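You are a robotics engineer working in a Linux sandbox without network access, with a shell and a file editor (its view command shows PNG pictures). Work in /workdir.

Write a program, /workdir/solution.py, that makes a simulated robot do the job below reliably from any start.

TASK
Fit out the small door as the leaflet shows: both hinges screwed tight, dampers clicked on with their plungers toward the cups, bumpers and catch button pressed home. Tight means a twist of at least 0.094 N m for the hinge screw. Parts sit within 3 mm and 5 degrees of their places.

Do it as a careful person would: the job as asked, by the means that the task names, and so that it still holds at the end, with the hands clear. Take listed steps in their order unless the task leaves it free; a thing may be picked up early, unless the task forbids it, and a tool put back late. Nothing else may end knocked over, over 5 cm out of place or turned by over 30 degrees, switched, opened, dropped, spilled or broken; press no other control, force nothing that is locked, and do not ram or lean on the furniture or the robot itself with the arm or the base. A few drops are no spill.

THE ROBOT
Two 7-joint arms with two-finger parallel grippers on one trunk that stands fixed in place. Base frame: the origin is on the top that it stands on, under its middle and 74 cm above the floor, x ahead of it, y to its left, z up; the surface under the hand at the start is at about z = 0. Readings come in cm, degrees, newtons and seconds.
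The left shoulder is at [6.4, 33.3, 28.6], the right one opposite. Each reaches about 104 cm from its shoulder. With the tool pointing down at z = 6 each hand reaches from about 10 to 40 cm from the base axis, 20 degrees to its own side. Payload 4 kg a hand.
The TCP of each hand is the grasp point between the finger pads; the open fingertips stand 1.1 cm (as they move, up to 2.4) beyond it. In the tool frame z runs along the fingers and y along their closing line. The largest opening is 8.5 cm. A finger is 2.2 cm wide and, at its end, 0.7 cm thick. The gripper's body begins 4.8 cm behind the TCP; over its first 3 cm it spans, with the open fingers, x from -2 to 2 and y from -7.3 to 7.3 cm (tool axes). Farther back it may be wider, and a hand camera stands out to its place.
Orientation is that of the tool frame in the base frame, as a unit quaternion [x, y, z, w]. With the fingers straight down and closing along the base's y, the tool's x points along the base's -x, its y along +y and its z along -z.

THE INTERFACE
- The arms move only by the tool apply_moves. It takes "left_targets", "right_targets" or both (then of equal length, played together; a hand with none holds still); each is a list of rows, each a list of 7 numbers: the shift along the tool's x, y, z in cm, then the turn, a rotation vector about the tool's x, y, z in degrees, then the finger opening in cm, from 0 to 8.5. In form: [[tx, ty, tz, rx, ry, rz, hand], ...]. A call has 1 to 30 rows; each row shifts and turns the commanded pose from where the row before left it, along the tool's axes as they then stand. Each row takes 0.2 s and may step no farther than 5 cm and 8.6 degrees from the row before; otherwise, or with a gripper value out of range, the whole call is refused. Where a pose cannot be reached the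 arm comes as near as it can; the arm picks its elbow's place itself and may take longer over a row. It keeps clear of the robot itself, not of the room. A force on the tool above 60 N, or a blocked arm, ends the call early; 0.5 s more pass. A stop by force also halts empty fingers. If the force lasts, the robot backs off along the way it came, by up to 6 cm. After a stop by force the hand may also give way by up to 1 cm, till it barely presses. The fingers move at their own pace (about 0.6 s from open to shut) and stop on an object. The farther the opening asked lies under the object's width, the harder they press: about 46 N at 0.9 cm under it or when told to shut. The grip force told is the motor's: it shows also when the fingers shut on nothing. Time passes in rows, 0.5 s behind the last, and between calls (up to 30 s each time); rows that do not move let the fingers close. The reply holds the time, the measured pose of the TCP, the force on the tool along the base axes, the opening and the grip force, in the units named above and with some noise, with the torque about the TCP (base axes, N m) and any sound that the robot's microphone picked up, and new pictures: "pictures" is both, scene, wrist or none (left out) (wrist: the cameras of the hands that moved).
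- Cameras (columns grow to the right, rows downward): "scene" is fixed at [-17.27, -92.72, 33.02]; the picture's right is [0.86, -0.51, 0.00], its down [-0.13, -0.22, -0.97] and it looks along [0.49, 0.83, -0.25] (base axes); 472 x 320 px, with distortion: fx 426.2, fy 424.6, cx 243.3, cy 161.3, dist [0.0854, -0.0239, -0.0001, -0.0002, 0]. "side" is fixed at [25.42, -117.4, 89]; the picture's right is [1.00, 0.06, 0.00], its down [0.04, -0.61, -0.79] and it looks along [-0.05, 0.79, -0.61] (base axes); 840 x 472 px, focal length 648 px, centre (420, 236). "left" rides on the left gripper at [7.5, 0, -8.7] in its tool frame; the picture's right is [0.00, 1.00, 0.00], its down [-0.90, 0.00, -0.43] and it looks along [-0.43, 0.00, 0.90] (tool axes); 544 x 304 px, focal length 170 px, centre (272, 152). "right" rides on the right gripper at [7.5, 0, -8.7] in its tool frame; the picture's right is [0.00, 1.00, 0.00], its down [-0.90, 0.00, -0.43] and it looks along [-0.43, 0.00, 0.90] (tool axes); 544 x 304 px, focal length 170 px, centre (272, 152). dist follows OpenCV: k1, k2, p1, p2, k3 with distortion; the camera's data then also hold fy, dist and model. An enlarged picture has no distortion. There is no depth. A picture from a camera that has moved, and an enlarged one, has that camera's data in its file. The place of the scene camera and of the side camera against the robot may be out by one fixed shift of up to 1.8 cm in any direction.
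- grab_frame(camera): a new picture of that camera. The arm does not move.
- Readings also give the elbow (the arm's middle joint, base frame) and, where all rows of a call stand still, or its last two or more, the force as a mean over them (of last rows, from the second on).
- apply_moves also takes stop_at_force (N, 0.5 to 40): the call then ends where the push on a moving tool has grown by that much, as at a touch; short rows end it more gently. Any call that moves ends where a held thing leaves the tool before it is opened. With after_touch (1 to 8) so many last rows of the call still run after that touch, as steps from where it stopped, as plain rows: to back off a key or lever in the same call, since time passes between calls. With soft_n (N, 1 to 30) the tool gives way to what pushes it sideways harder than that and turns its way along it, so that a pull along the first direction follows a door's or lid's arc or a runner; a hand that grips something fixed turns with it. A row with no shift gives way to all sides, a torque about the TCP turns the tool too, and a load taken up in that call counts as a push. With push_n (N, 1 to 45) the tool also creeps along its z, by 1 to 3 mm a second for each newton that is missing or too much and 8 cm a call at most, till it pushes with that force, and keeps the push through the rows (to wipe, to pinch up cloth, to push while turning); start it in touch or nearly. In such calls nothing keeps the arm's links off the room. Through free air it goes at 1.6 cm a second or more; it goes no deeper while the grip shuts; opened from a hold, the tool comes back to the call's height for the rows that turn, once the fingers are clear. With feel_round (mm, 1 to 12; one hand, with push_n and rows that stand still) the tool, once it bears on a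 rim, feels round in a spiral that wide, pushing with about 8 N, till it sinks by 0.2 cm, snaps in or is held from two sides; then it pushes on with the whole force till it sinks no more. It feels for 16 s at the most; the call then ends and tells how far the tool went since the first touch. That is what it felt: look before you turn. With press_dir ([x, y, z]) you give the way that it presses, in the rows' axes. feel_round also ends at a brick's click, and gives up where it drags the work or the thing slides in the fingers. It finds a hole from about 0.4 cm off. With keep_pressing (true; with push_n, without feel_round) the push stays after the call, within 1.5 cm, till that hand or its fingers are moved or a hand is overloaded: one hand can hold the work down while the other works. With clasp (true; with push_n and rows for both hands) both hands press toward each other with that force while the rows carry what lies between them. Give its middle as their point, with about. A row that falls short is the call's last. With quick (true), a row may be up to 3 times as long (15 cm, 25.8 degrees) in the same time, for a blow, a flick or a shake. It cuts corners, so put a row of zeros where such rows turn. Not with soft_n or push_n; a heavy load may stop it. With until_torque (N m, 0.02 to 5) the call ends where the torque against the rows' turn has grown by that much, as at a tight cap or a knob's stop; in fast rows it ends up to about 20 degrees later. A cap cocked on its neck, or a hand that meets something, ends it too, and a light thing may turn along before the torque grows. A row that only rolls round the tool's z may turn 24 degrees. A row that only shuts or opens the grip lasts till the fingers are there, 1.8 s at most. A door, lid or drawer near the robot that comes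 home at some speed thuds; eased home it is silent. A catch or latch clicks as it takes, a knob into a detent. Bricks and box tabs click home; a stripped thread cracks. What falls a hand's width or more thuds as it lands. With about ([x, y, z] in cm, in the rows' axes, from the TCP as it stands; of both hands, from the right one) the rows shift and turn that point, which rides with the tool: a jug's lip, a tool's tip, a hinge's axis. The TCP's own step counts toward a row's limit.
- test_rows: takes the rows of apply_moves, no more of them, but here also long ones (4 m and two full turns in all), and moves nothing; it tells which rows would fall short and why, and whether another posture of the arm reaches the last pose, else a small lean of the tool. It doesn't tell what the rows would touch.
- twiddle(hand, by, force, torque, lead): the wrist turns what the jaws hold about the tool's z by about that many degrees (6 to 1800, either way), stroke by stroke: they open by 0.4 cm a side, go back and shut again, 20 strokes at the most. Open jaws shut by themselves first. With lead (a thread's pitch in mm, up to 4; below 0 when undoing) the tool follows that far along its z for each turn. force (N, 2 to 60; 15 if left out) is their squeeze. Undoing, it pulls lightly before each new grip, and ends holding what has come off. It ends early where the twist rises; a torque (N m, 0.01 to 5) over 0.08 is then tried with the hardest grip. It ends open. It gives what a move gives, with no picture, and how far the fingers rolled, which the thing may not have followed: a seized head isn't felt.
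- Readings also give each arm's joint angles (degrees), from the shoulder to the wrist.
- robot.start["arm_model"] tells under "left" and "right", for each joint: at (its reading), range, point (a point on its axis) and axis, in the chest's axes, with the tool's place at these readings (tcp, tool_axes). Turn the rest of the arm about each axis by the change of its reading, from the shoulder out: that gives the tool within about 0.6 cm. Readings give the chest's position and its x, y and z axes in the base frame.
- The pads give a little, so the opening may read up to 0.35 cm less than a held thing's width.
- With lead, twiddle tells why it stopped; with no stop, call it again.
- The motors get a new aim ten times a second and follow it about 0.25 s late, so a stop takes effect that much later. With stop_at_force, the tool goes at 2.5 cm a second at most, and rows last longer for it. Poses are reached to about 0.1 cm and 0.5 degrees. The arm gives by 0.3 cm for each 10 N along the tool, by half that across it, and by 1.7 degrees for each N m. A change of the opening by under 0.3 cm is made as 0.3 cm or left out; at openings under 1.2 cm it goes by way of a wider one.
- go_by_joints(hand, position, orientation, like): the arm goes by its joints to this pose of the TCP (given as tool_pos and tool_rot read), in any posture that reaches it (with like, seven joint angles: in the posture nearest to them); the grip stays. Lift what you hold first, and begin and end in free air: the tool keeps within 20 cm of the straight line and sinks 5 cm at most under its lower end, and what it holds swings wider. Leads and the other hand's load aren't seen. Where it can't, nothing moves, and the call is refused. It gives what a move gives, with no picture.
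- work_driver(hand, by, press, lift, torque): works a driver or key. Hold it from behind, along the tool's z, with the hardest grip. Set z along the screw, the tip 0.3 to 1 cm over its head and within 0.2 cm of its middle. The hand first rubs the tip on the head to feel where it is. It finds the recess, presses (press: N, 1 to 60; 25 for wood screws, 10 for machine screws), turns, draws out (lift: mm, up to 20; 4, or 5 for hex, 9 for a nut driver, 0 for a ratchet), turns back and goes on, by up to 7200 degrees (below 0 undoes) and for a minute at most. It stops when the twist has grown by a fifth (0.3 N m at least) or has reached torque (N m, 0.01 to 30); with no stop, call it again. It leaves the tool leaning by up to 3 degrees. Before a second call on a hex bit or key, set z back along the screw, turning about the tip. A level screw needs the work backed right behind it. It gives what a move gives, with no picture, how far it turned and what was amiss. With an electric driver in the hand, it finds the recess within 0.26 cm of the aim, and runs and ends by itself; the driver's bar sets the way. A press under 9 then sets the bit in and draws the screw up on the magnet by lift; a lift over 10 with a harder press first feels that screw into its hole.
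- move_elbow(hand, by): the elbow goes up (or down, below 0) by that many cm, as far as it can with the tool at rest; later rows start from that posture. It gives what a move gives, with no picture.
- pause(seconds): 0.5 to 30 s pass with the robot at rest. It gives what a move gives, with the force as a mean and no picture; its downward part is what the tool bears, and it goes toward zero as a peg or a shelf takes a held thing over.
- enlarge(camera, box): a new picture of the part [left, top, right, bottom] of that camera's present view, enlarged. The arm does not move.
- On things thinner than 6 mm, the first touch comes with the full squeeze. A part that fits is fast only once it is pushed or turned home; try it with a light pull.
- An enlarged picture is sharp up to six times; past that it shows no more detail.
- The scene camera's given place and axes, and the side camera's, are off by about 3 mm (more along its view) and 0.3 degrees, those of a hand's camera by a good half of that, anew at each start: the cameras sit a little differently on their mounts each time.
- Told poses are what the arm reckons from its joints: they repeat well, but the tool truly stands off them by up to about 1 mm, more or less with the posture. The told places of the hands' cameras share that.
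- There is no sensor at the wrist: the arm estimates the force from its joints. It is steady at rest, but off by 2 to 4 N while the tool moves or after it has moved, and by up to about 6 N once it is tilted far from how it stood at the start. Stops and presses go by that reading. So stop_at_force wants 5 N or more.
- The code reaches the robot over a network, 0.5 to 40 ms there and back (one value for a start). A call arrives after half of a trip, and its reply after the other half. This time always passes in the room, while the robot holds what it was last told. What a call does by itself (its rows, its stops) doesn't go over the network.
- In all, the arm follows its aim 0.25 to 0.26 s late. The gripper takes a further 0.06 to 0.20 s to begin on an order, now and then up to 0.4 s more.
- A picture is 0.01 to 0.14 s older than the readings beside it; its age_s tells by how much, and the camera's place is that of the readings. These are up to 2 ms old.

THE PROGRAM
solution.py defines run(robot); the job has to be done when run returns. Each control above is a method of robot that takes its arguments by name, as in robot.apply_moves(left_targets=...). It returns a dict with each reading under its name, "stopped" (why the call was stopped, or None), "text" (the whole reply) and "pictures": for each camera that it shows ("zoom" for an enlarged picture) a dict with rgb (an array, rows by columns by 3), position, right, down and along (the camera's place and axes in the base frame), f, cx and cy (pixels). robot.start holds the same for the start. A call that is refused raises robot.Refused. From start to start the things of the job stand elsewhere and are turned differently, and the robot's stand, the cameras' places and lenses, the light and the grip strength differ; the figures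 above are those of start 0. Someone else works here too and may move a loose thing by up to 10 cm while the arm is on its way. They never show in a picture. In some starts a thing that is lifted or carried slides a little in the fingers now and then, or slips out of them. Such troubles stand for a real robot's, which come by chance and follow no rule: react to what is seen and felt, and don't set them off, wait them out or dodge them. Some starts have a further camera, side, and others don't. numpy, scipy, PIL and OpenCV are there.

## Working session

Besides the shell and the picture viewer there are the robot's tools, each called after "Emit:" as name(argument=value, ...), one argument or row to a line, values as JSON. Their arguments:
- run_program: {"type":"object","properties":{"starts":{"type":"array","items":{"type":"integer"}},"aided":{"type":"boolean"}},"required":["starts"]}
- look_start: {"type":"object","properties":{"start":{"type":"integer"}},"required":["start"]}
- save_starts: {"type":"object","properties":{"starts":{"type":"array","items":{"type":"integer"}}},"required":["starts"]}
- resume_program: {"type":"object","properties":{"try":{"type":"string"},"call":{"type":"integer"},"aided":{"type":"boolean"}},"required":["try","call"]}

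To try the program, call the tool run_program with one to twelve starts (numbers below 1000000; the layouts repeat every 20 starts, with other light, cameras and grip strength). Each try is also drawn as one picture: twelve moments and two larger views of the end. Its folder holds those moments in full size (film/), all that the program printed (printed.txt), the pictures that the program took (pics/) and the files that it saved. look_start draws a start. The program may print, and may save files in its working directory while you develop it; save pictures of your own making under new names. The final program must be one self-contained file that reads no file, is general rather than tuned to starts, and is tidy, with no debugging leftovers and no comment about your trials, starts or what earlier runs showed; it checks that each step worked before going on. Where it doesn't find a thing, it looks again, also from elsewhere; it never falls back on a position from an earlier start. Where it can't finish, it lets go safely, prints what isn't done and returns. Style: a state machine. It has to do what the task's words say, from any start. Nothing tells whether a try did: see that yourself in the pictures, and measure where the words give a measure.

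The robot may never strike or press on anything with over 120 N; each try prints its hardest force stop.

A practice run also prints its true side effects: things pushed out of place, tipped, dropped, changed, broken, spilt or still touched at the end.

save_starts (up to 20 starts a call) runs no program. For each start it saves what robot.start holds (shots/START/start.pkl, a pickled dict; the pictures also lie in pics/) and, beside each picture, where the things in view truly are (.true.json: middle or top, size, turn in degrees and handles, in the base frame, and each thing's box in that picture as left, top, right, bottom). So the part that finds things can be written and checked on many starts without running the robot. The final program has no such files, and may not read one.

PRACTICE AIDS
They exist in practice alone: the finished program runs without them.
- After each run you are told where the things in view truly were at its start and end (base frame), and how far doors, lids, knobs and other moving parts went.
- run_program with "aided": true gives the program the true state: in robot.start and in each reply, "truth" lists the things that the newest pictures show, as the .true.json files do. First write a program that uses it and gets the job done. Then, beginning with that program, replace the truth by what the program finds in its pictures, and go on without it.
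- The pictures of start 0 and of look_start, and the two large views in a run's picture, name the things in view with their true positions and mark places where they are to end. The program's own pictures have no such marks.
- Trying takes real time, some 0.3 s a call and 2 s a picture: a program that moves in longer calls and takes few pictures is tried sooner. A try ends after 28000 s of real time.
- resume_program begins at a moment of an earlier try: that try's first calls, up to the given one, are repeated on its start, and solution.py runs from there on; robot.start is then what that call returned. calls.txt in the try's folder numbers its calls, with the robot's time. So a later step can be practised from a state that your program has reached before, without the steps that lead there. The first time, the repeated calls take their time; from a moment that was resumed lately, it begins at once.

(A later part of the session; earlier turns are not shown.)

Emit:
run_program(
  starts=[1002,1003,1008,1013],
)

```text
start 1002: the program ran to its end; ended at 1627 s after 1496 calls; force stops 0; side effects: none; picture: runs/043_start1002/film.png
truly, at the start (base frame, cm): small door middle [28.5, -0.7, 1.0], turned -96.0 degrees; soft-close hinge middle [42.2, 35.5, 2.4], turned -88.0 degrees; soft-close hinge middle [42.5, 27.1, 2.4], turned -88.0 degrees; clip-on damper middle [32.2, 35.3, 3.7], turned -88.0 degrees; clip-on damper middle [32.4, 26.9, 3.7], turned -88.0 degrees; hinge screw middle [17.7, -26.7, 0.3], turned 71.0 degrees; hinge screw middle [22.8, -42.9, 0.3], turned -99.0 degrees; hinge screw middle [19.2, -30.0, 0.3], turned 28.0 degrees; hinge screw middle [24.1, -38.5, 0.3], turned -159.0 degrees; push-in bumper middle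 [32.6, -29.0, 0.6], turned -84.0 degrees; push-in bumper middle [28.8, -27.5, 2.3], turned -90.0 degrees; catch button middle [28.8, -32.5, 2.3], turned -90.0 degrees; electric cross screwdriver middle [42.6, -26.0, 15.9], turned -85.0 degrees; cross screwdriver middle [43.4, -34.5, 10.1], turned -85.0 degrees; door leaflet middle [62.0, 0.1, 13.3], turned -91.0 degrees; way bar (green end pushed in: it drives in; red: o middle [42.1, -26.0, 10.8], slid to 0.5 (shut -0.5, open 0.5)
truly, at the end (base frame, cm): small door middle [28.6, -0.7, 1.0], turned -97.0 degrees; soft-close hinge middle [16.1, -7.8, 2.2], turned -96.0 degrees; soft-close hinge middle [18.0, 9.1, 2.2], turned -97.0 degrees; clip-on damper middle [17.2, 9.2, 4.0], turned -97.0 degrees; clip-on damper middle [15.3, -7.7, 4.0], turned -97.0 degrees; hinge screw middle [21.3, 6.3, 1.6], turned -136.0 degrees; hinge screw middle [19.3, -10.6, 1.6], turned 167.0 degrees; hinge screw middle [19.9, -5.8, 1.6], turned 89.0 degrees; push-in bumper middle [36.5, -14.1, 1.8], turned -62.0 degrees; push-in bumper middle [39.3, 10.7, 1.8], turned -85.0 degrees; catch button middle [37.9, -1.7, 1.8], turned -85.0 degrees; cross screwdriver middle [43.4, -34.5, 10.1], turned -85.0 degrees; electric cross screwdriver middle [42.8, -26.2, 15.9], turned -86.0 degrees; way bar (green end pushed in: it drives in; red: o middle [42.2, -26.1, 10.9], slid to 0.5 (shut -0.5, open 0.5); hinge board middle [38.7, 31.2, 1.7], turned -88.0 degrees; tool block middle [42.9, -30.2, 3.5], turned -85.0 degrees
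truly, parts that move: way bar (green end pushed in: it drives in; red: o slides from -5 (shut) to 5 (open) mm: 5 at the start, 5 to 5 on the way, 5 at the end; electric cross screwdriver shaft turns from 0 (shut) to 360 (open) degrees: 0 at the start, -8372.9 to 0 on the way, -8372.9 at the end
pick: the screw slipped out of the fingers
The door is fitted out.

start 1003: the program ran to its end; ended at 1687 s after 1507 calls; force stops 0; side effects: none; picture: runs/043_start1003/film.png
truly, at the start (base frame, cm): small door middle [27.3, -0.6, 1.0], turned -92.0 degrees; soft-close hinge middle [36.4, 31.8, 2.4], turned -106.0 degrees; soft-close hinge middle [34.2, 23.7, 2.4], turned -106.0 degrees; clip-on damper middle [26.8, 34.5, 3.7], turned -106.0 degrees; clip-on damper middle [24.5, 26.4, 3.7], turned -106.0 degrees; hinge screw middle [15.6, -22.5, 0.3], turned -125.0 degrees; hinge screw middle [17.7, -26.0, 0.3], turned -85.0 degrees; hinge screw middle [17.3, -34.0, 0.3], turned 83.0 degrees; hinge screw middle [20.5, -37.1, 0.3], turned 65.0 degrees; push-in bumper middle [32.9, -23.5, 0.6], turned -103.0 degrees; push-in bumper middle [28.8, -27.5, 2.3], turned -90.0 degrees; catch button middle [28.8, -32.5, 2.3], turned -90.0 degrees; electric cross screwdriver middle [42.9, -26.6, 15.9], turned -80.0 degrees; cross screwdriver middle [44.4, -35.0, 10.1], turned -80.0 degrees; way bar (green end pushed in: it drives in; red: o middle [42.4, -26.6, 10.8], slid to 0.5 (shut -0.5, open 0.5); electric cross screwdriver shaft middle [42.9, -26.5, 5.5], turned to 0.0 degrees (shut 0.0, open 360.0)
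truly, at the end (base frame, cm): small door middle [27.3, -0.5, 1.0], turned -92.0 degrees; soft-close hinge middle [15.4, -8.6, 2.2], turned -91.0 degrees; soft-close hinge middle [15.9, 8.4, 2.2], turned -92.0 degrees; clip-on damper middle [15.0, 8.4, 4.0], turned -92.0 degrees; clip-on damper middle [14.5, -8.6, 4.0], turned -91.0 degrees; push-in bumper middle [36.2, -13.2, 1.8], turned -63.0 degrees; push-in bumper middle [36.9, 11.7, 1.8], turned -84.0 degrees; catch button middle [36.5, -0.7, 1.8], turned -84.0 degrees; cross screwdriver middle [44.4, -35.0, 10.1], turned -80.0 degrees; electric cross screwdriver middle [42.8, -26.6, 15.9], turned -81.0 degrees; way bar (green end pushed in: it drives in; red: o middle [42.3, -26.7, 10.8], slid to 0.5 (shut -0.5, open 0.5); hinge board middle [31.8, 28.6, 1.7], turned -105.0 degrees; tool block middle [43.6, -30.7, 3.5], turned -80.0 degrees; screw board middle [26.0, -27.5, 1.1], turned -90.0 degrees; electric cross screwdriver shaft middle [42.9, -26.5, 5.5], turned to -8250.6 degrees (shut 0.0, open 360.0)
truly, parts that move: way bar (green end pushed in: it drives in; red: o slides from -5 (shut) to 5 (open) mm: 5 at the start, 5 to 5 on the way, 5 at the end; electric cross screwdriver shaft turns from 0 (shut) to 360 (open) degrees: 0 at the start, -8250.6 to 0 on the way, -8250.6 at the end
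pick: the screw did not come between the fingers
The door is fitted out.

start 1008: the program ran to its end; ended at 2404 s after 1962 calls; force stops 0; side effects: none; picture: runs/043_start1008/film.png
truly, at the start (base frame, cm): small door middle [29.0, 1.4, 1.0], turned 12.0 degrees; soft-close hinge middle [38.0, 32.3, 2.4], turned -82.0 degrees; soft-close hinge middle [39.2, 24.0, 2.4], turned -82.0 degrees; clip-on damper middle [28.1, 30.9, 3.7], turned -82.0 degrees; clip-on damper middle [29.3, 22.6, 3.7], turned -82.0 degrees; hinge screw middle [20.1, -39.4, 0.3], turned -153.0 degrees; hinge screw middle [19.5, -26.3, 0.3], turned 86.0 degrees; hinge screw middle [17.2, -26.2, 0.3], turned -58.0 degrees; hinge screw middle [17.4, -40.3, 0.3], turned -172.0 degrees; push-in bumper middle [27.7, -18.0, 0.6], turned 167.0 degrees; push-in bumper middle [28.5, -37.0, 0.6], turned -28.0 degrees; catch button middle [28.8, -32.5, 2.3], turned -90.0 degrees; electric cross screwdriver middle [42.5, -20.1, 15.9], turned -90.0 degrees; cross screwdriver middle [42.6, -28.7, 10.1], turned -90.0 degrees; way bar (green end pushed in: it drives in; red: o middle [42.0, -20.1, 10.8], slid to 0.5 (shut -0.5, open 0.5); electric cross screwdriver shaft middle [42.6, -20.1, 5.5], turned to 0.0 degrees (shut 0.0, open 360.0)
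truly, at the end (base frame, cm): small door middle [29.0, 1.5, 1.0], turned 11.0 degrees; soft-close hinge middle [39.7, -8.2, 2.2], turned 12.0 degrees; soft-close hinge middle [23.0, -11.6, 2.2], turned 12.0 degrees; clip-on damper middle [39.8, -9.1, 4.0], turned 12.0 degrees; clip-on damper middle [23.2, -12.4, 4.0], turned 12.0 degrees; hinge screw middle [19.9, -8.6, 1.6], turned 11.0 degrees; hinge screw middle [41.3, -4.3, 1.6], turned -79.0 degrees; hinge screw middle [36.6, -5.3, 1.6], turned 18.0 degrees; hinge screw middle [24.7, -7.7, 1.6], turned 67.0 degrees; push-in bumper middle [14.9, 8.1, 1.8], turned 15.0 degrees; push-in bumper middle [29.8, -0.6, 2.4], turned -112.0 degrees; catch button middle [28.9, -32.2, 2.3], turned -89.0 degrees; cross screwdriver middle [42.6, -28.7, 10.1], turned -90.0 degrees; electric cross screwdriver middle [42.5, -20.3, 15.9], turned -90.0 degrees; screw board middle [26.0, -27.2, 1.1], turned -89.0 degrees; hinge board middle [35.0, 27.6, 1.7], turned -82.0 degrees
truly, parts that move: way bar (green end pushed in: it drives in; red: o slides from -5 (shut) to 5 (open) mm: 5 at the start, 5 to 5 on the way, 5 at the end; electric cross screwdriver shaft turns from 0 (shut) to 360 (open) degrees: 0 at the start, -8316.1 to 0 on the way, -8316.1 at the end
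pick: the bumper did not come between the fingers
pick: the bumper is not where it was
Not done: bumper 2, catch button 1

start 1013: the program ran to its end; ended at 2846 s after 2606 calls; force stops 0; side effects: none; picture: runs/043_start1013/film.png
truly, at the start (base frame, cm): small door middle [32.6, 5.6, 1.0], turned -93.0 degrees; soft-close hinge middle [31.2, 36.0, 2.4], turned -89.0 degrees; soft-close hinge middle [31.3, 27.6, 2.4], turned -89.0 degrees; clip-on damper middle [21.1, 35.9, 3.7], turned -89.0 degrees; clip-on damper middle [21.3, 27.5, 3.7], turned -89.0 degrees; hinge screw middle [18.5, -16.5, 2.3], turned -90.0 degrees; hinge screw middle [18.5, -20.5, 2.3], turned -90.0 degrees; hinge screw middle [18.6, -36.1, 0.3], turned -110.0 degrees; hinge screw middle [13.1, -27.9, 0.3], turned -48.0 degrees; push-in bumper middle [23.8, -17.5, 2.3], turned -90.0 degrees; push-in bumper middle [23.8, -22.5, 2.3], turned -90.0 degrees; catch button middle [15.8, -13.1, 0.6], turned -45.0 degrees; electric cross screwdriver middle [37.0, -22.0, 15.9], turned -99.0 degrees; way bar (green end pushed in: it drives in; red: o middle [36.6, -21.9, 10.8], slid to 0.5 (shut -0.5, open 0.5); cross screwdriver middle [35.8, -30.4, 10.1], turned -99.0 degrees; electric cross screwdriver shaft middle [37.1, -21.9, 5.5], turned to 0.0 degrees (shut 0.0, open 360.0)
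truly, at the end (base frame, cm): small door middle [32.7, 5.6, 1.0], turned -94.0 degrees; soft-close hinge middle [21.8, 15.0, 2.2], turned -96.0 degrees; soft-close hinge middle [20.5, -1.9, 2.2], turned -95.0 degrees; clip-on damper middle [19.6, -1.8, 4.0], turned -96.0 degrees; clip-on damper middle [20.9, 15.1, 4.0], turned -96.0 degrees; catch button middle [42.0, 4.9, 1.8], turned -38.0 degrees; cross screwdriver middle [35.8, -30.4, 10.1], turned -99.0 degrees; electric cross screwdriver middle [36.8, -21.8, 15.9], turned -99.0 degrees; hinge board middle [27.6, 31.7, 1.7], turned -89.0 degrees; way bar (green end pushed in: it drives in; red: o middle [36.4, -21.8, 10.8], slid to 0.5 (shut -0.5, open 0.5); tool block middle [36.4, -26.1, 3.5], turned -99.0 degrees
truly, parts that move: way bar (green end pushed in: it drives in; red: o slides from -5 (shut) to 5 (open) mm: 5 at the start, 5 to 5 on the way, 5 at the end; electric cross screwdriver shaft turns from 0 (shut) to 360 (open) degrees: 0 at the start, -17017.7 to 0 on the way, -17017.7 at the end
fit: the left arm finds no way
drive: screw 2 is not tight
drive: the screw is not to be felt in its hole
find: 1 of the parts (screw, bumper, catch button) not found
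clear away: the bumper is not where it was
pick: the screw is not where it was
pick: the screw did not come between the fingers
pick: the screw did not come between the fingers
fit: the bumper does not go in
pick: the catch button is not where it was
The door is fitted out.
```

```bash
cd /workdir && for r in 1002 1003 1008 1013; do echo == $r; grep -c "snap" runs/043_start$r/log.txt; grep "heard\|twist has" runs/043_start$r/log.txt | cut -c1-110 | awk '{$2="";print}' | cut -c1-80 | tr '\n' ';' | cut -c1-900; echo; done; cat tools/lq; tail -40 runs/043_start1008/log.txt | cut -c1-200
```

```text
== 1002
5
[842  stopped work_driver the twist has grown;[842  heard: click;[842  driver [21.6 10.99 21.95] F [ 1.8 0.9 -8.4] gap 4.19 ['heard: click', 'tur;[876  stopped work_driver the twist has grown;[876  heard: click;[876  driver [21.07 6.24 21.94] F [ 0.7 0.3 -6.9] gap 4.19 ['heard: click', 'tur;[909  stopped work_driver the twist has grown;[909  heard: click;[909  driver [19.67 -6.06 21.94] F [ 1.5 0.8 -7.7] gap 4.19 ['heard: click', 'tu;[944  stopped work_driver the twist has grown;[944  heard: click;[944  driver [ 19.18 -10.67 21.94] F [ 1.5 0.2 -8.6] gap 4.19 ['heard: click', ';[1071  heard: snap;[1137  heard: snap;[1244  heard: snap;[1408  heard: snap;[1491  heard: snap;

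== 1003
5
[920  stopped work_driver the twist has grown;[920  heard: click;[920  driver [19.23 10.73 21.93] F [ 0.9 -0.6 -6.4] gap 4.22 ['heard: click', 't;[955  stopped work_driver the twist has grown;[955  heard: click;[955  driver [19.04 5.88 21.92] F [ 0.7 0.4 -7.4] gap 4.22 ['heard: click', 'tur;[989  stopped work_driver the twist has grown;[989  heard: click;[989  driver [18.71 -6.48 21.91] F [ 0.4 0.2 -4.7] gap 4.22 ['heard: click', 'tu;[1023  stopped work_driver the twist has grown;[1023  heard: click;[1023  driver [ 18.19 -11.87 21.9 ] F [ 1.7 0.8 -7. ] gap 4.22 ['heard: click', ;[1116  heard: snap;[1182  heard: snap;[1266  heard: snap;[1415  heard: snap;[1498  heard: snap;

== 1008
3
[859  stopped work_driver the twist has grown;[859  heard: click;[859  driver [19.93 -8.56 21.89] F [-0.5 0.5 -5.9] gap 4.2 ['heard: click', 'tur;[893  stopped work_driver the twist has grown;[893  heard: click;[893  driver [24.62 -7.61 21.89] F [-1.4 1.4 -5.9] gap 4.2 ['heard: click', 'tur;[928  stopped work_driver the twist has grown;[928  heard: click;[928  driver [36.38 -5.18 21.87] F [-2.1 -0.7 -5.7] gap 4.2 ['heard: click', 'tu;[961  stopped work_driver the twist has grown;[961  heard: click;[961  driver [41.38 -4.27 21.89] F [-0.2 0.5 -5.5] gap 4.2 ['heard: click', 'tur;[1054  heard: snap;[1123  heard: snap;[1299  heard: snap;

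== 1013
5
[993  stopped work_driver the twist has grown;[993  heard: click;[993  driver [24.54 16.68 21.9 ] F [-0.2 -1.6 -7.4] gap 4.19 ['heard: click', 't;[1916  stopped work_driver the twist has grown;[1916  heard: click;[1916  driver [25.11 12.49 21.84] F [-0.2 -0.1 -4.9] gap 4.19 ['heard: click', ';[1951  stopped work_driver the twist has grown;[1951  heard: click;[1951  driver [24.15 0.1 21.85] F [ 0.5 -0.4 -7.5] gap 4.19 ['heard: click', 'tu;[1984  stopped work_driver the twist has grown;[1984  heard: click;[1984  driver [23.78 -4.54 21.84] F [ 2.1 -0.2 -7.7] gap 4.19 ['heard: click', ';[2113  heard: snap;[2200  heard: snap;[2451  heard: snap;[2517  heard: snap;[2600  heard: snap;

#!/bin/sh
# compact log
W=${W:-170} /workdir/tools/lg "$@" | sed 's/ | (.*//; s/^\[\([0-9]*\) [0-9]*s\]/\1/; s/ (v[0-9]* v[0-9]*)//; s/((v[0-9]* v[0-9]*) /(/; s/t0\.0//g' | awk '$2=="feel" {printf "f%s ", $NF; next} /identify_.*None/ {printf "none%s,%s ", $5,$6; next} /STATE FIND|lifted gap|heard|push [0-9]|= sink/ {next} /= tug/ {printf "tug%s ", $NF; next} {print}'
[1824 2244s]  = refit (bumper67@[29.36 -0.49  2.56]y-16.6t67.0 v1824 .) -> 0.87
[1829 2249s]    feel right [29.45 -0.64  4.71] -> None | (1,2,2;1) (1,-0,-4;1) (-0,-3,-0;0)
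[1831 2251s]    grip right 1.2 [-0.5  1.1  0.3]
[1832 2252s]    lifted gap 1.2
[1832 2252s] STATE SET_DOWN bumper 2 cpu 177
[1842 2263s]    feel right [29.46 -0.49  4.72] -> -0.01 | (-2,-2,-1;0) (1,8,-1;0) (-5,-5,-1;2) (-5,-5,19;6) (-5,-5,-2;2)
[1844 2266s] STATE SEEK bumper 2 cpu 181
[1854 2279s]  = identify_small ((v1850 v1854) [30.06 -0.67  1.9 ] .) -> bumper67@[29.27 -0.68  2.56]y-8.7t67.0
[1854 2279s] STATE FIND bumper 2 cpu 182
[1854 2279s] STATE PICK bumper 2 cpu 182
[1854 2279s]  > pick (right bumper67@[29.27 -0.68  2.56]y-8.7t67.0 Mw1.2c0.0) lean [ 0.  0. -0.] yaw 171 spare [2.]
[1862 2292s]  = refit (bumper67@[29.27 -0.68  2.56]y-8.7t67.0 v1862 .) -> 0.88
[1868 2298s]    feel right [29.33 -0.79  4.71] -> None | (1,-1,2;2) (2,7,1;-0) (2,1,-1;-1) (1,1,1;0)
[1870 2300s]    grip right 1.2 [0.4 1.7 0.3]
[1871 2301s]    lifted gap 1.2
[1871 2301s] STATE SET_DOWN bumper 2 cpu 183
[1882 2313s]    feel right [29.45 -0.48  4.73] -> -0.01 | (1,-3,2;1) (1,-3,-3;1) (-1,0,6;3) (-1,-1,24;8) (-1,0,-2;1)
[1884 2316s] STATE SEEK bumper 2 cpu 187
[1895 2330s]  = identify_small ((v1890 v1895) [30.08 -0.58  1.9 ] .) -> bumper67@[29.73  0.26  2.56]y-37.5t67.0
[1895 2330s] STATE FIND bumper 2 cpu 188
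[1895 2330s] STATE PICK bumper 2 cpu 188
[1895 2330s]  > pick (left bumper67@[29.73  0.26  2.56]y-37.5t67.0 Mw1.2c0.0) lean [-0. -0.  0.] yaw 142 spare [2.]
[1900 2336s]  = refit (bumper67@[29.73  0.26  2.56]y-37.5t67.0 v1900 .) -> 0.84
[1906 2342s]    feel left [29.75  0.28  4.71] -> None | (-0,4,-1;2) (-0,3,-3;2) (1,-5,-2;1) (1,1,-5;0)
[1908 2344s]    grip left 1.15 [ 1.3 -1.4  1.2]
[1909 2345s]    lifted gap 1.15
[1909 2345s] STATE SET_DOWN bumper 2 cpu 189
[1921 2357s]    feel left [29.47 -0.5   4.69] -> 0.00 | (2,-11,1;1) (0,1,-3;-0) (1,3,0;1) (1,3,20;4) (0,4,-2;-0)
[1923 2360s] STATE SEEK bumper 2 cpu 192
[1931 2366s]  = identify_small ((v1927 v1931) [29.95 -0.88  1.9 ] .) -> bumper67@[29.46 -0.44  2.56]y-37.3t67.0
[1931 2366s] STATE FIND bumper 2 cpu 194
[1931 2366s] STATE PICK bumper 2 cpu 194
[1931 2366s]  > pick (right bumper67@[29.46 -0.44  2.56]y-37.3t67.0 Mw1.2c0.0) lean [-0. -0.  0.] yaw 143 spare [2.]
[1938 2376s]  = refit (bumper67@[29.46 -0.44  2.56]y-37.3t67.0 v1938 .) -> 0.86
[1944 2382s]    feel right [29.55 -0.57  4.71] -> None | (5,3,2;1) (2,4,0;2) (2,3,4;2) (2,1,4;0)
[1946 2384s]    grip right 1.15 [0.5 1.2 1.5]
[1947 2386s]    lifted gap 1.15
[1947 2386s] STATE SET_DOWN bumper 2 cpu 194
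[1958 2398s]    feel right [29.46 -0.5   4.74] -> -0.02 | (-6,-9,-5;-0) (2,-1,-1;0) (3,3,18;6) (3,3,38;10) (3,3,-2;1)
[1960 2400s] STATE FINISH bumper 2 cpu 198
```

```bash
cd /workdir && W=170 tools/lq 043_start1008 1300 1800 | cut -c1-190 | grep -v "refit\|grip" | head -70
```

```text
1300 = press (right (15.00 25.00 35.00 45.00)) -> None
1301 STATE PICK bumper 2
1301 > pick (right bumper67@[ 28.22 -36.38 0.66]y-44.4t67.0 Mw1.6c5.3) lean [-0. 8. 0.] yaw 90 spare [0.11]
1314 STATE SET_DOWN bumper 2
f-0.02 1328 STATE SEEK bumper 2
1339 = identify_small ([29.9 -0.94 1.9 ] .) -> bumper67@[29.26 -0.55 2.56]y-37.5t67.0
1339 STATE PICK bumper 2
1339 > pick (right bumper67@[29.26 -0.55 2.56]y-37.5t67.0 Mw1.2c0.0) lean [-0. 0. 0.] yaw 142 spare [2.]
1355 STATE SET_DOWN bumper 2
f-0.03 1369 STATE SEEK bumper 2
1380 = identify_small ([29.95 -0.87 1.9 ] .) -> bumper67@[29.05 -0.71 2.56]y-22.4t67.0
1380 STATE PICK bumper 2
1380 > pick (right bumper67@[29.05 -0.71 2.56]y-22.4t67.0 Mw1.2c0.0) lean [-0. -0. 0.] yaw 158 spare [2.]
1395 STATE SET_DOWN bumper 2
f-0.01 1408 STATE SEEK bumper 2
1418 = identify_small ([30.04 -0.73 1.9 ] .) -> bumper67@[29.34 -0.41 2.56]y-21.6t67.0
1418 STATE PICK bumper 2
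1418 > pick (right bumper67@[29.34 -0.41 2.56]y-21.6t67.0 Mw1.2c0.0) lean [ 0. -0. 0.] yaw 158 spare [2.]
1435 STATE SET_DOWN bumper 2
f0.00 1447 STATE SEEK bumper 2
1457 = identify_small ([30.04 -0.72 1.9 ] .) -> bumper67@[29.37 -0.37 2.56]y-21.1t67.0
1457 STATE PICK bumper 2
1457 > pick (right bumper67@[29.37 -0.37 2.56]y-21.1t67.0 Mw1.2c0.0) lean [ 0. -0. 0.] yaw 159 spare [2.]
1474 STATE SET_DOWN bumper 2
f-0.02 1487 STATE SEEK bumper 2
1497 = identify_small ([30.04 -0.72 1.9 ] .) -> bumper67@[29.3 -0.39 2.56]y-21.1t67.0
1497 STATE PICK bumper 2
1497 > pick (right bumper67@[29.3 -0.39 2.56]y-21.1t67.0 Mw1.2c0.0) lean [ 0. -0. 0.] yaw 159 spare [2.]
1514 STATE SET_DOWN bumper 2
f-0.01 1526 STATE SEEK bumper 2
1536 = identify_small ([30.04 -0.72 1.9 ] .) -> bumper67@[29.3 -0.44 2.56]y-20.1t67.0
1536 STATE PICK bumper 2
1536 > pick (right bumper67@[29.3 -0.44 2.56]y-20.1t67.0 Mw1.2c0.0) lean [-0. -0. 0.] yaw 160 spare [2.]
1553 STATE SET_DOWN bumper 2
f0.00 1566 STATE SEEK bumper 2
1577 = identify_small ([30.05 -0.7 1.9 ] .) -> bumper67@[29.36 -0.4 2.56]y-20.2t67.0
1577 STATE PICK bumper 2
1577 > pick (right bumper67@[29.36 -0.4 2.56]y-20.2t67.0 Mw1.2c0.0) lean [-0. -0. 0.] yaw 160 spare [2.]
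1594 STATE SET_DOWN bumper 2
f-0.05 1607 STATE SEEK bumper 2
1617 = identify_small ([30.05 -0.7 1.9 ] .) -> bumper67@[29.3 -0.44 2.56]y-20.1t67.0
1617 STATE PICK bumper 2
1617 > pick (right bumper67@[29.3 -0.44 2.56]y-20.1t67.0 Mw1.2c0.0) lean [-0. -0. 0.] yaw 160 spare [2.]
1633 STATE SET_DOWN bumper 2
f-0.02 1646 STATE SEEK bumper 2
1656 = identify_small ([30.05 -0.7 1.9 ] .) -> bumper67@[29.3 -0.35 2.56]y-19.9t67.0
1656 STATE PICK bumper 2
1656 > pick (right bumper67@[29.3 -0.35 2.56]y-19.9t67.0 Mw1.2c0.0) lean [-0. -0. 0.] yaw 160 spare [2.]
1673 STATE SET_DOWN bumper 2
f-0.08 1686 STATE SEEK bumper 2
1696 = identify_small ([30.05 -0.7 1.9 ] .) -> bumper67@[29.41 -0.43 2.56]y-19.8t67.0
1696 STATE PICK bumper 2
1696 > pick (right bumper67@[29.41 -0.43 2.56]y-19.8t67.0 Mw1.2c0.0) lean [ 0. -0. 0.] yaw 160 spare [2.]
1713 STATE SET_DOWN bumper 2
f-0.02 1725 STATE SEEK bumper 2
1735 = identify_small ([30.05 -0.7 1.9 ] .) -> bumper67@[29.34 -0.43 2.56]y-20.0t67.0
1735 STATE PICK bumper 2
1735 > pick (right bumper67@[29.34 -0.43 2.56]y-20.0t67.0 Mw1.2c0.0) lean [ 0. -0. 0.] yaw 160 spare [2.]
1752 STATE SET_DOWN bumper 2
f-0.02 1765 STATE SEEK bumper 2
1775 = identify_small ([30.05 -0.7 1.9 ] .) -> bumper67@[29.28 -0.37 2.56]y-20.0t67.0
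1775 STATE PICK bumper 2
1775 > pick (right bumper67@[29.28 -0.37 2.56]y-20.0t67.0 Mw1.2c0.0) lean [ 0. -0. 0.] yaw 160 spare [2.]
1792 STATE SET_DOWN bumper 2
```

```bash
cd /workdir && cat src/h_things.py
```

```text
# ----------------------------------------------------------------------------- the things to be handled

FIT, PASS, MOVE = range(3)      # a grasp serves to fit a thing, to pass it to the other hand, or only to move it

PITCHES = (0, -10, 10, -20, 20, -30, 30, -40, 40, -50, 50)
OFFSETS = (0.0, -0.45, 0.45, -0.85, 0.85)


class Grasp:
    """A way to hold a thing: the tool's pose in the thing's frame and the width between the pads.
    A point of the thing lies between the pads, x off their middle and depth behind their tips."""

    def __init__(self, rot, point, x, depth, width, slack):
        self.tool = Pose(point - rot @ [x, 0.0, fingertip(width) - depth], rot)
        self.point, self.width, self.opening = np.array(point, float), width, round(width + slack, 2)
        self.use, self.cost, self.failures = FIT, 0.6 * abs(x), 0

    @property
    def tips(self):
        return self.tool.at(corners(span(PAD), (0.0,), (fingertip(self.width),)))

    def serving(self, use, cost=0.0):
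        self.use, self.cost = use, self.cost + cost
        return self


class Loose(Body):
    """A thing that rests on a ground of some height. The hand looks at it from its standoff
    before it takes it, knows it where it fits with its likeness, and frees it by its lift.
    Its play tells how far it may shift and turn between the pads."""

    standoff, likeness, lift = 3.0, 0.45, 2.5

    def __init__(self, name, solid, pose, ground):
        super().__init__(solid, pose)
        self.name, self.whole, self.ground = name, solid, ground

    @property
    def middle(self):
        return self.pose.at(self.solid.middles[0])

    def awkward_grasps(self):
        return ()


def from_above(edge):
    """The tool's axes in a thing's frame for a grasp from its top, with the pads' edges along a direction."""
    edge = unit(np.r_[edge[:2], 0.0])
    return np.column_stack([edge, np.cross(-UP, edge), -UP])


class Large(Loose):
    """A hinge or a damper, which may lie askew. It is sought within its reach, where its least area shows.
    Each of its handles is a point, the axis along which the fingers close on it, and the width there."""

    def __init__(self, pose, room):
        super().__init__(type(self).__name__.lower(), self.shape, pose, 0.0)
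        self.ground = ground_at(self.middle, room.grounds)

    @classmethod
    def lying(cls, ground, *rots):
        return [Pose((ground - (cls.shape.corners @ rot[2]).min()) * UP, rot) for rot in rots]

    @staticmethod
    def sight(sight, point):
        return sight

    def fit(self, sights, spread):
        """Moves it to where some pictures show it, and tells how clearly they do."""
        guess, middle = self.pose, self.solid.corners.mean(0)

        def place(x):
            rot = rot_z(x[3]) @ guess.rot @ rot_y(x[4]) @ rot_x(x[5])
            return Pose(guess.at(middle) + x[:3] - rot @ middle, rot)

        self.pose, _ = fit(self.solid, place, spread, sights, 0.01)
        return clarity(self.solid, self.pose, sights)

    def refit(self, view, room):
        point = np.r_[self.middle[:2], self.ground]
        return self.fit([self.sight(sight_of(view, point, room, self), point)], (0.5, 0.5, 0.1, 4.0, 1.0, 1.0))

    def awkward_grasps(self):
        """Shallow grasps by any handle, with the fingers hardly opened, for a thing in a tight corner."""
        for (point, axis, width), side in product(self.handles, (-1, 1)):
            across = side * self.pose.rot[:, axis]
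            tilt = self.pose.rot.T @ from_vector(swing(level(heading(across)), across))
            for pitch, roll, depth, slack in product(PITCHES[:9], (0, -12, 12), (-0.1, 0.3), (0.6, 1.2)):
                if abs(across[2]) < 0.7:
                    rot = tilt @ aim(heading(across) - 90.0, pitch) @ rot_x(roll)
                    cost = 3.0 + 0.1 * (abs(roll) + width) - depth - slack
                    yield Grasp(rot, point, 0.0, depth, width, slack).serving(MOVE, cost)


class Hinge(Large):
    shape, reach, least_area, likeness, askew = HINGE, 9.0, 5.0, 0.25, 1.0
    play = 0.7, 0.1, 0.01, 1.0, 8.0, 1.0
    handles = [((along, 0.0, 0.87), 1, 1.5) for along in (3.0, 4.2, 5.4, 6.8)] + [((0.0, 0.0, -0.6), 1, 6.22)]

    @classmethod
    def rests(cls, ground):
        sunk = [Pose((ground + 0.2) * UP, rot_y(3.0))] * (ground > 0.0)
        return cls.lying(ground, rot_y(-4.0), rot_y(16.0)) + sunk

    def grasps(self):
        for yaw, pitch, along, x in product((0, 180), PITCHES[:9], (3.6, 4.6), (0.0, 0.5)):
            yield Grasp(aim(yaw, pitch), (along, 0.0, 0.95), x * np.sign(pitch), 0.6, 1.5, 1.8).serving(FIT, along - 3.6)


class Damper(Large):
    shape, reach, least_area, likeness, askew = DAMPER, 5.0, 1.0, 0.25, 0.1
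    play = 0.6, 0.1, 0.01, 1.0, 8.0, 1.0
    handles = [((along, 0.0, -0.6), 1, 2.2) for along in (-1.4, 0.0, 1.4)]
    handles += [((0.6, 0.0, -0.6), 0, 4.4), ((0.0, 0.0, -1.0), 2, 2.0), ((2.9, 0.0, -0.6), 1, 1.32), ((2.9, 0.0, -0.6), 2, 0.74)]

    @staticmethod
    def sight(sight, point):
        return Sight(sight.view, black(sight.view, point), sight.hiders)

    @classmethod
    def rests(cls, ground):
        on_rail = [Pose((RAIL_TOP + 1.3) * UP)] * (ground == BOARD_TOP)
        return cls.lying(ground, *(rot_x(roll) for roll in (0, 90, 180, 270))) + on_rail

    def grasps(self):
        """The grasps across its sides and, where it has fallen over, across its ends."""
        for yaw, pitch in product((0, 180), PITCHES[:9]):
            yield Grasp(aim(yaw, pitch), (0.0, 0.0, -0.5), 0.01 * pitch, 0.45, 2.2, 1.2)
        for yaw, roll in product((90, -90), range(90, 271, 15)):
            yield Grasp(rot_x(roll) @ aim(yaw), (0.6, 0.0, -0.6), 0.0, 0.4, 4.4, 1.2).serving(PASS)

    def offered(self, edge):
        return Grasp(from_above(edge), (0.0, 0.0, -0.5), 0.0, 0.45, 2.2, 1.2)


class Driver(Loose):
    """The electric screwdriver. It is held so that its bar does not hide the bit from the camera."""

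    standoff, lift = 4.0, 9.5

    def __init__(self, pose):
        super().__init__("screwdriver", DRIVER_ZONE, pose, 0.0)
        self.whole = DRIVER_IN_HAND

    def grasps(self):
        for yaw in (90.0, -90.0):
            yield Grasp(aim(yaw), (0.0, 0.0, -2.3), 0.0, fingertip(4.2), 4.2, 2.0)

    def refit(self, view, room):
        self.pose, score = fit_driver(view, self.pose)
        return score


class Part(Loose):
    """A screw, bumper or button, tilted so far from upright. Of one that stands in a hole, only the cap shows."""

    standoff, lift = 0.0, 2.0
    play = 0.5, 0.08, 0.01, 7.0, 10.0, 0.1

    def __init__(self, peg, pose, tilt, ground):
        in_hole = not tilt and pose.pos[2] - ground < peg.tip - 0.2
        super().__init__(peg.name, peg.cap if in_hole else peg.solid, pose, ground)
        self.peg, self.whole, self.tilt = peg, peg.solid, tilt

    def fit(self, sight, reach, angle):
        """Moves it to where a picture shows it, and tells how well it fits there."""
        self.pose, score = fit(self.solid, slide(self.pose), (reach, reach, angle if self.tilt % 180 else 0.1), [sight])
        return score

    def refit(self, view, room):
        sight = sight_of(view, np.r_[self.pose.pos[:2], self.ground], room, self)
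        share = sight.share(self.solid, self.pose)
        return HIDDEN + (self.fit(sight, 0.45, 12.0) - HIDDEN) / share if share > 0.2 else self.likeness

    def grasps(self):
        """The grasps across its head or its stem."""
        peg, inward, lies = self.peg, self.pose.rot.T, self.tilt % 180
        along = heading(self.pose.rot[:, 2]) if lies else self.pose.yaw
        for yaw, pitch, x in product(range(0, 360, 180 if lies else 20), PITCHES + (-60,), OFFSETS):
            rot = inward @ aim(along + yaw, pitch)
            head = Grasp(rot, (0.0, 0.0, 0.0), x, 0.36 if lies and peg is BUTTON else 0.25, 2.0 * peg.radius, 0.9)
            upright = rot[2, 2] < -0.7 and head.tips[:, 2].min() + peg.tip > 0.7
            stem_hidden = 0.07 * max(0.0, -pitch)
            yield head.serving(FIT, 2.0 * (1.0 + rot[2, 2]) + stem_hidden) if upright else head.serving(MOVE)
            stem = Grasp(rot, (0.0, 0.0, 0.28 - peg.tip), x, 0.28, STEM, 1.0)
            if self.tilt == 180.0 and stem.tips[:, 2].max() < -peg.head / 2 - 0.22:
                yield stem.serving(PASS, 0.06 * max(0.0, 30.0 - abs(pitch)))
        if 75.0 < self.tilt < 100.0:
            point = np.array([0.0, 0.0, 0.3 - peg.tip])
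            depth = min(0.4, self.pose.at(point)[2] - self.ground - 0.03)
            for yaw, side in ((0.0, -1.0), (180.0, 1.0)):
                x = side * (PAD - (0.42 if peg is SCREW else 0.3))
                yield Grasp(inward @ aim(along + yaw), point, x, depth, STEM, 1.0).serving(PASS, -0.5 * side)

    def awkward_grasps(self):
        """Grasps from any side, on whatever comes between the pads, for a part in a tight corner."""
        points = self.pose.at(self.solid.points)
        middle = self.pose.pos if self.tilt % 180 == 0 else points.mean(0)
        for yaw, pitch, roll in product(range(0, 360, 15), PITCHES + (-5, 5, -15, 15), (0, -8, 8)):
            rot = aim(yaw, pitch) @ rot_x(roll)
            local = (points - middle) @ rot
            reach = np.ptp(local[:, 1]) / 2 + 0.4 + PAD_THICKNESS
            for x in OFFSETS + (-1.15, 1.15):
                lowest = middle[2] - x * rot[2, 0] - PAD * abs(rot[2, 0]) - reach * abs(rot[2, 1])
                depth = (self.ground + 0.06 - lowest) / rot[2, 2]
                inside = np.minimum(PAD - np.abs(local[:, 0] + x), depth - local[:, 2])
                held, near = local[inside > 0.17], local[inside > -0.1]
                if len(held) > 8 and np.ptp(held[:, 1]) > max(0.45, np.ptp(near[:, 1]) - 0.2):
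                    ends = [held[side * held[:, 1] > (side * held[:, 1]).max() - 0.05].mean(0) for side in (-1, 1)]
                    skew = np.linalg.norm(swing(ends[1] - ends[0], (0.0, 1.0, 0.0)))
                    point, width = middle + rot[:, 1] * (ends[0][1] + ends[1][1]) / 2, np.ptp(held[:, 1])
                    grasp = Grasp(self.pose.rot.T @ rot, self.pose.local(point), x, depth, width, 0.7 + -width % 0.25)
                    yield grasp.serving(MOVE, 2.0 + 0.1 * abs(roll) + 0.1 * skew)

    def offered(self, edge):
        return Grasp(from_above(edge), (0.0, 0.0, 0.0), 0.0, self.peg.tip - 0.9, 2.0 * self.peg.radius, 0.8)
```

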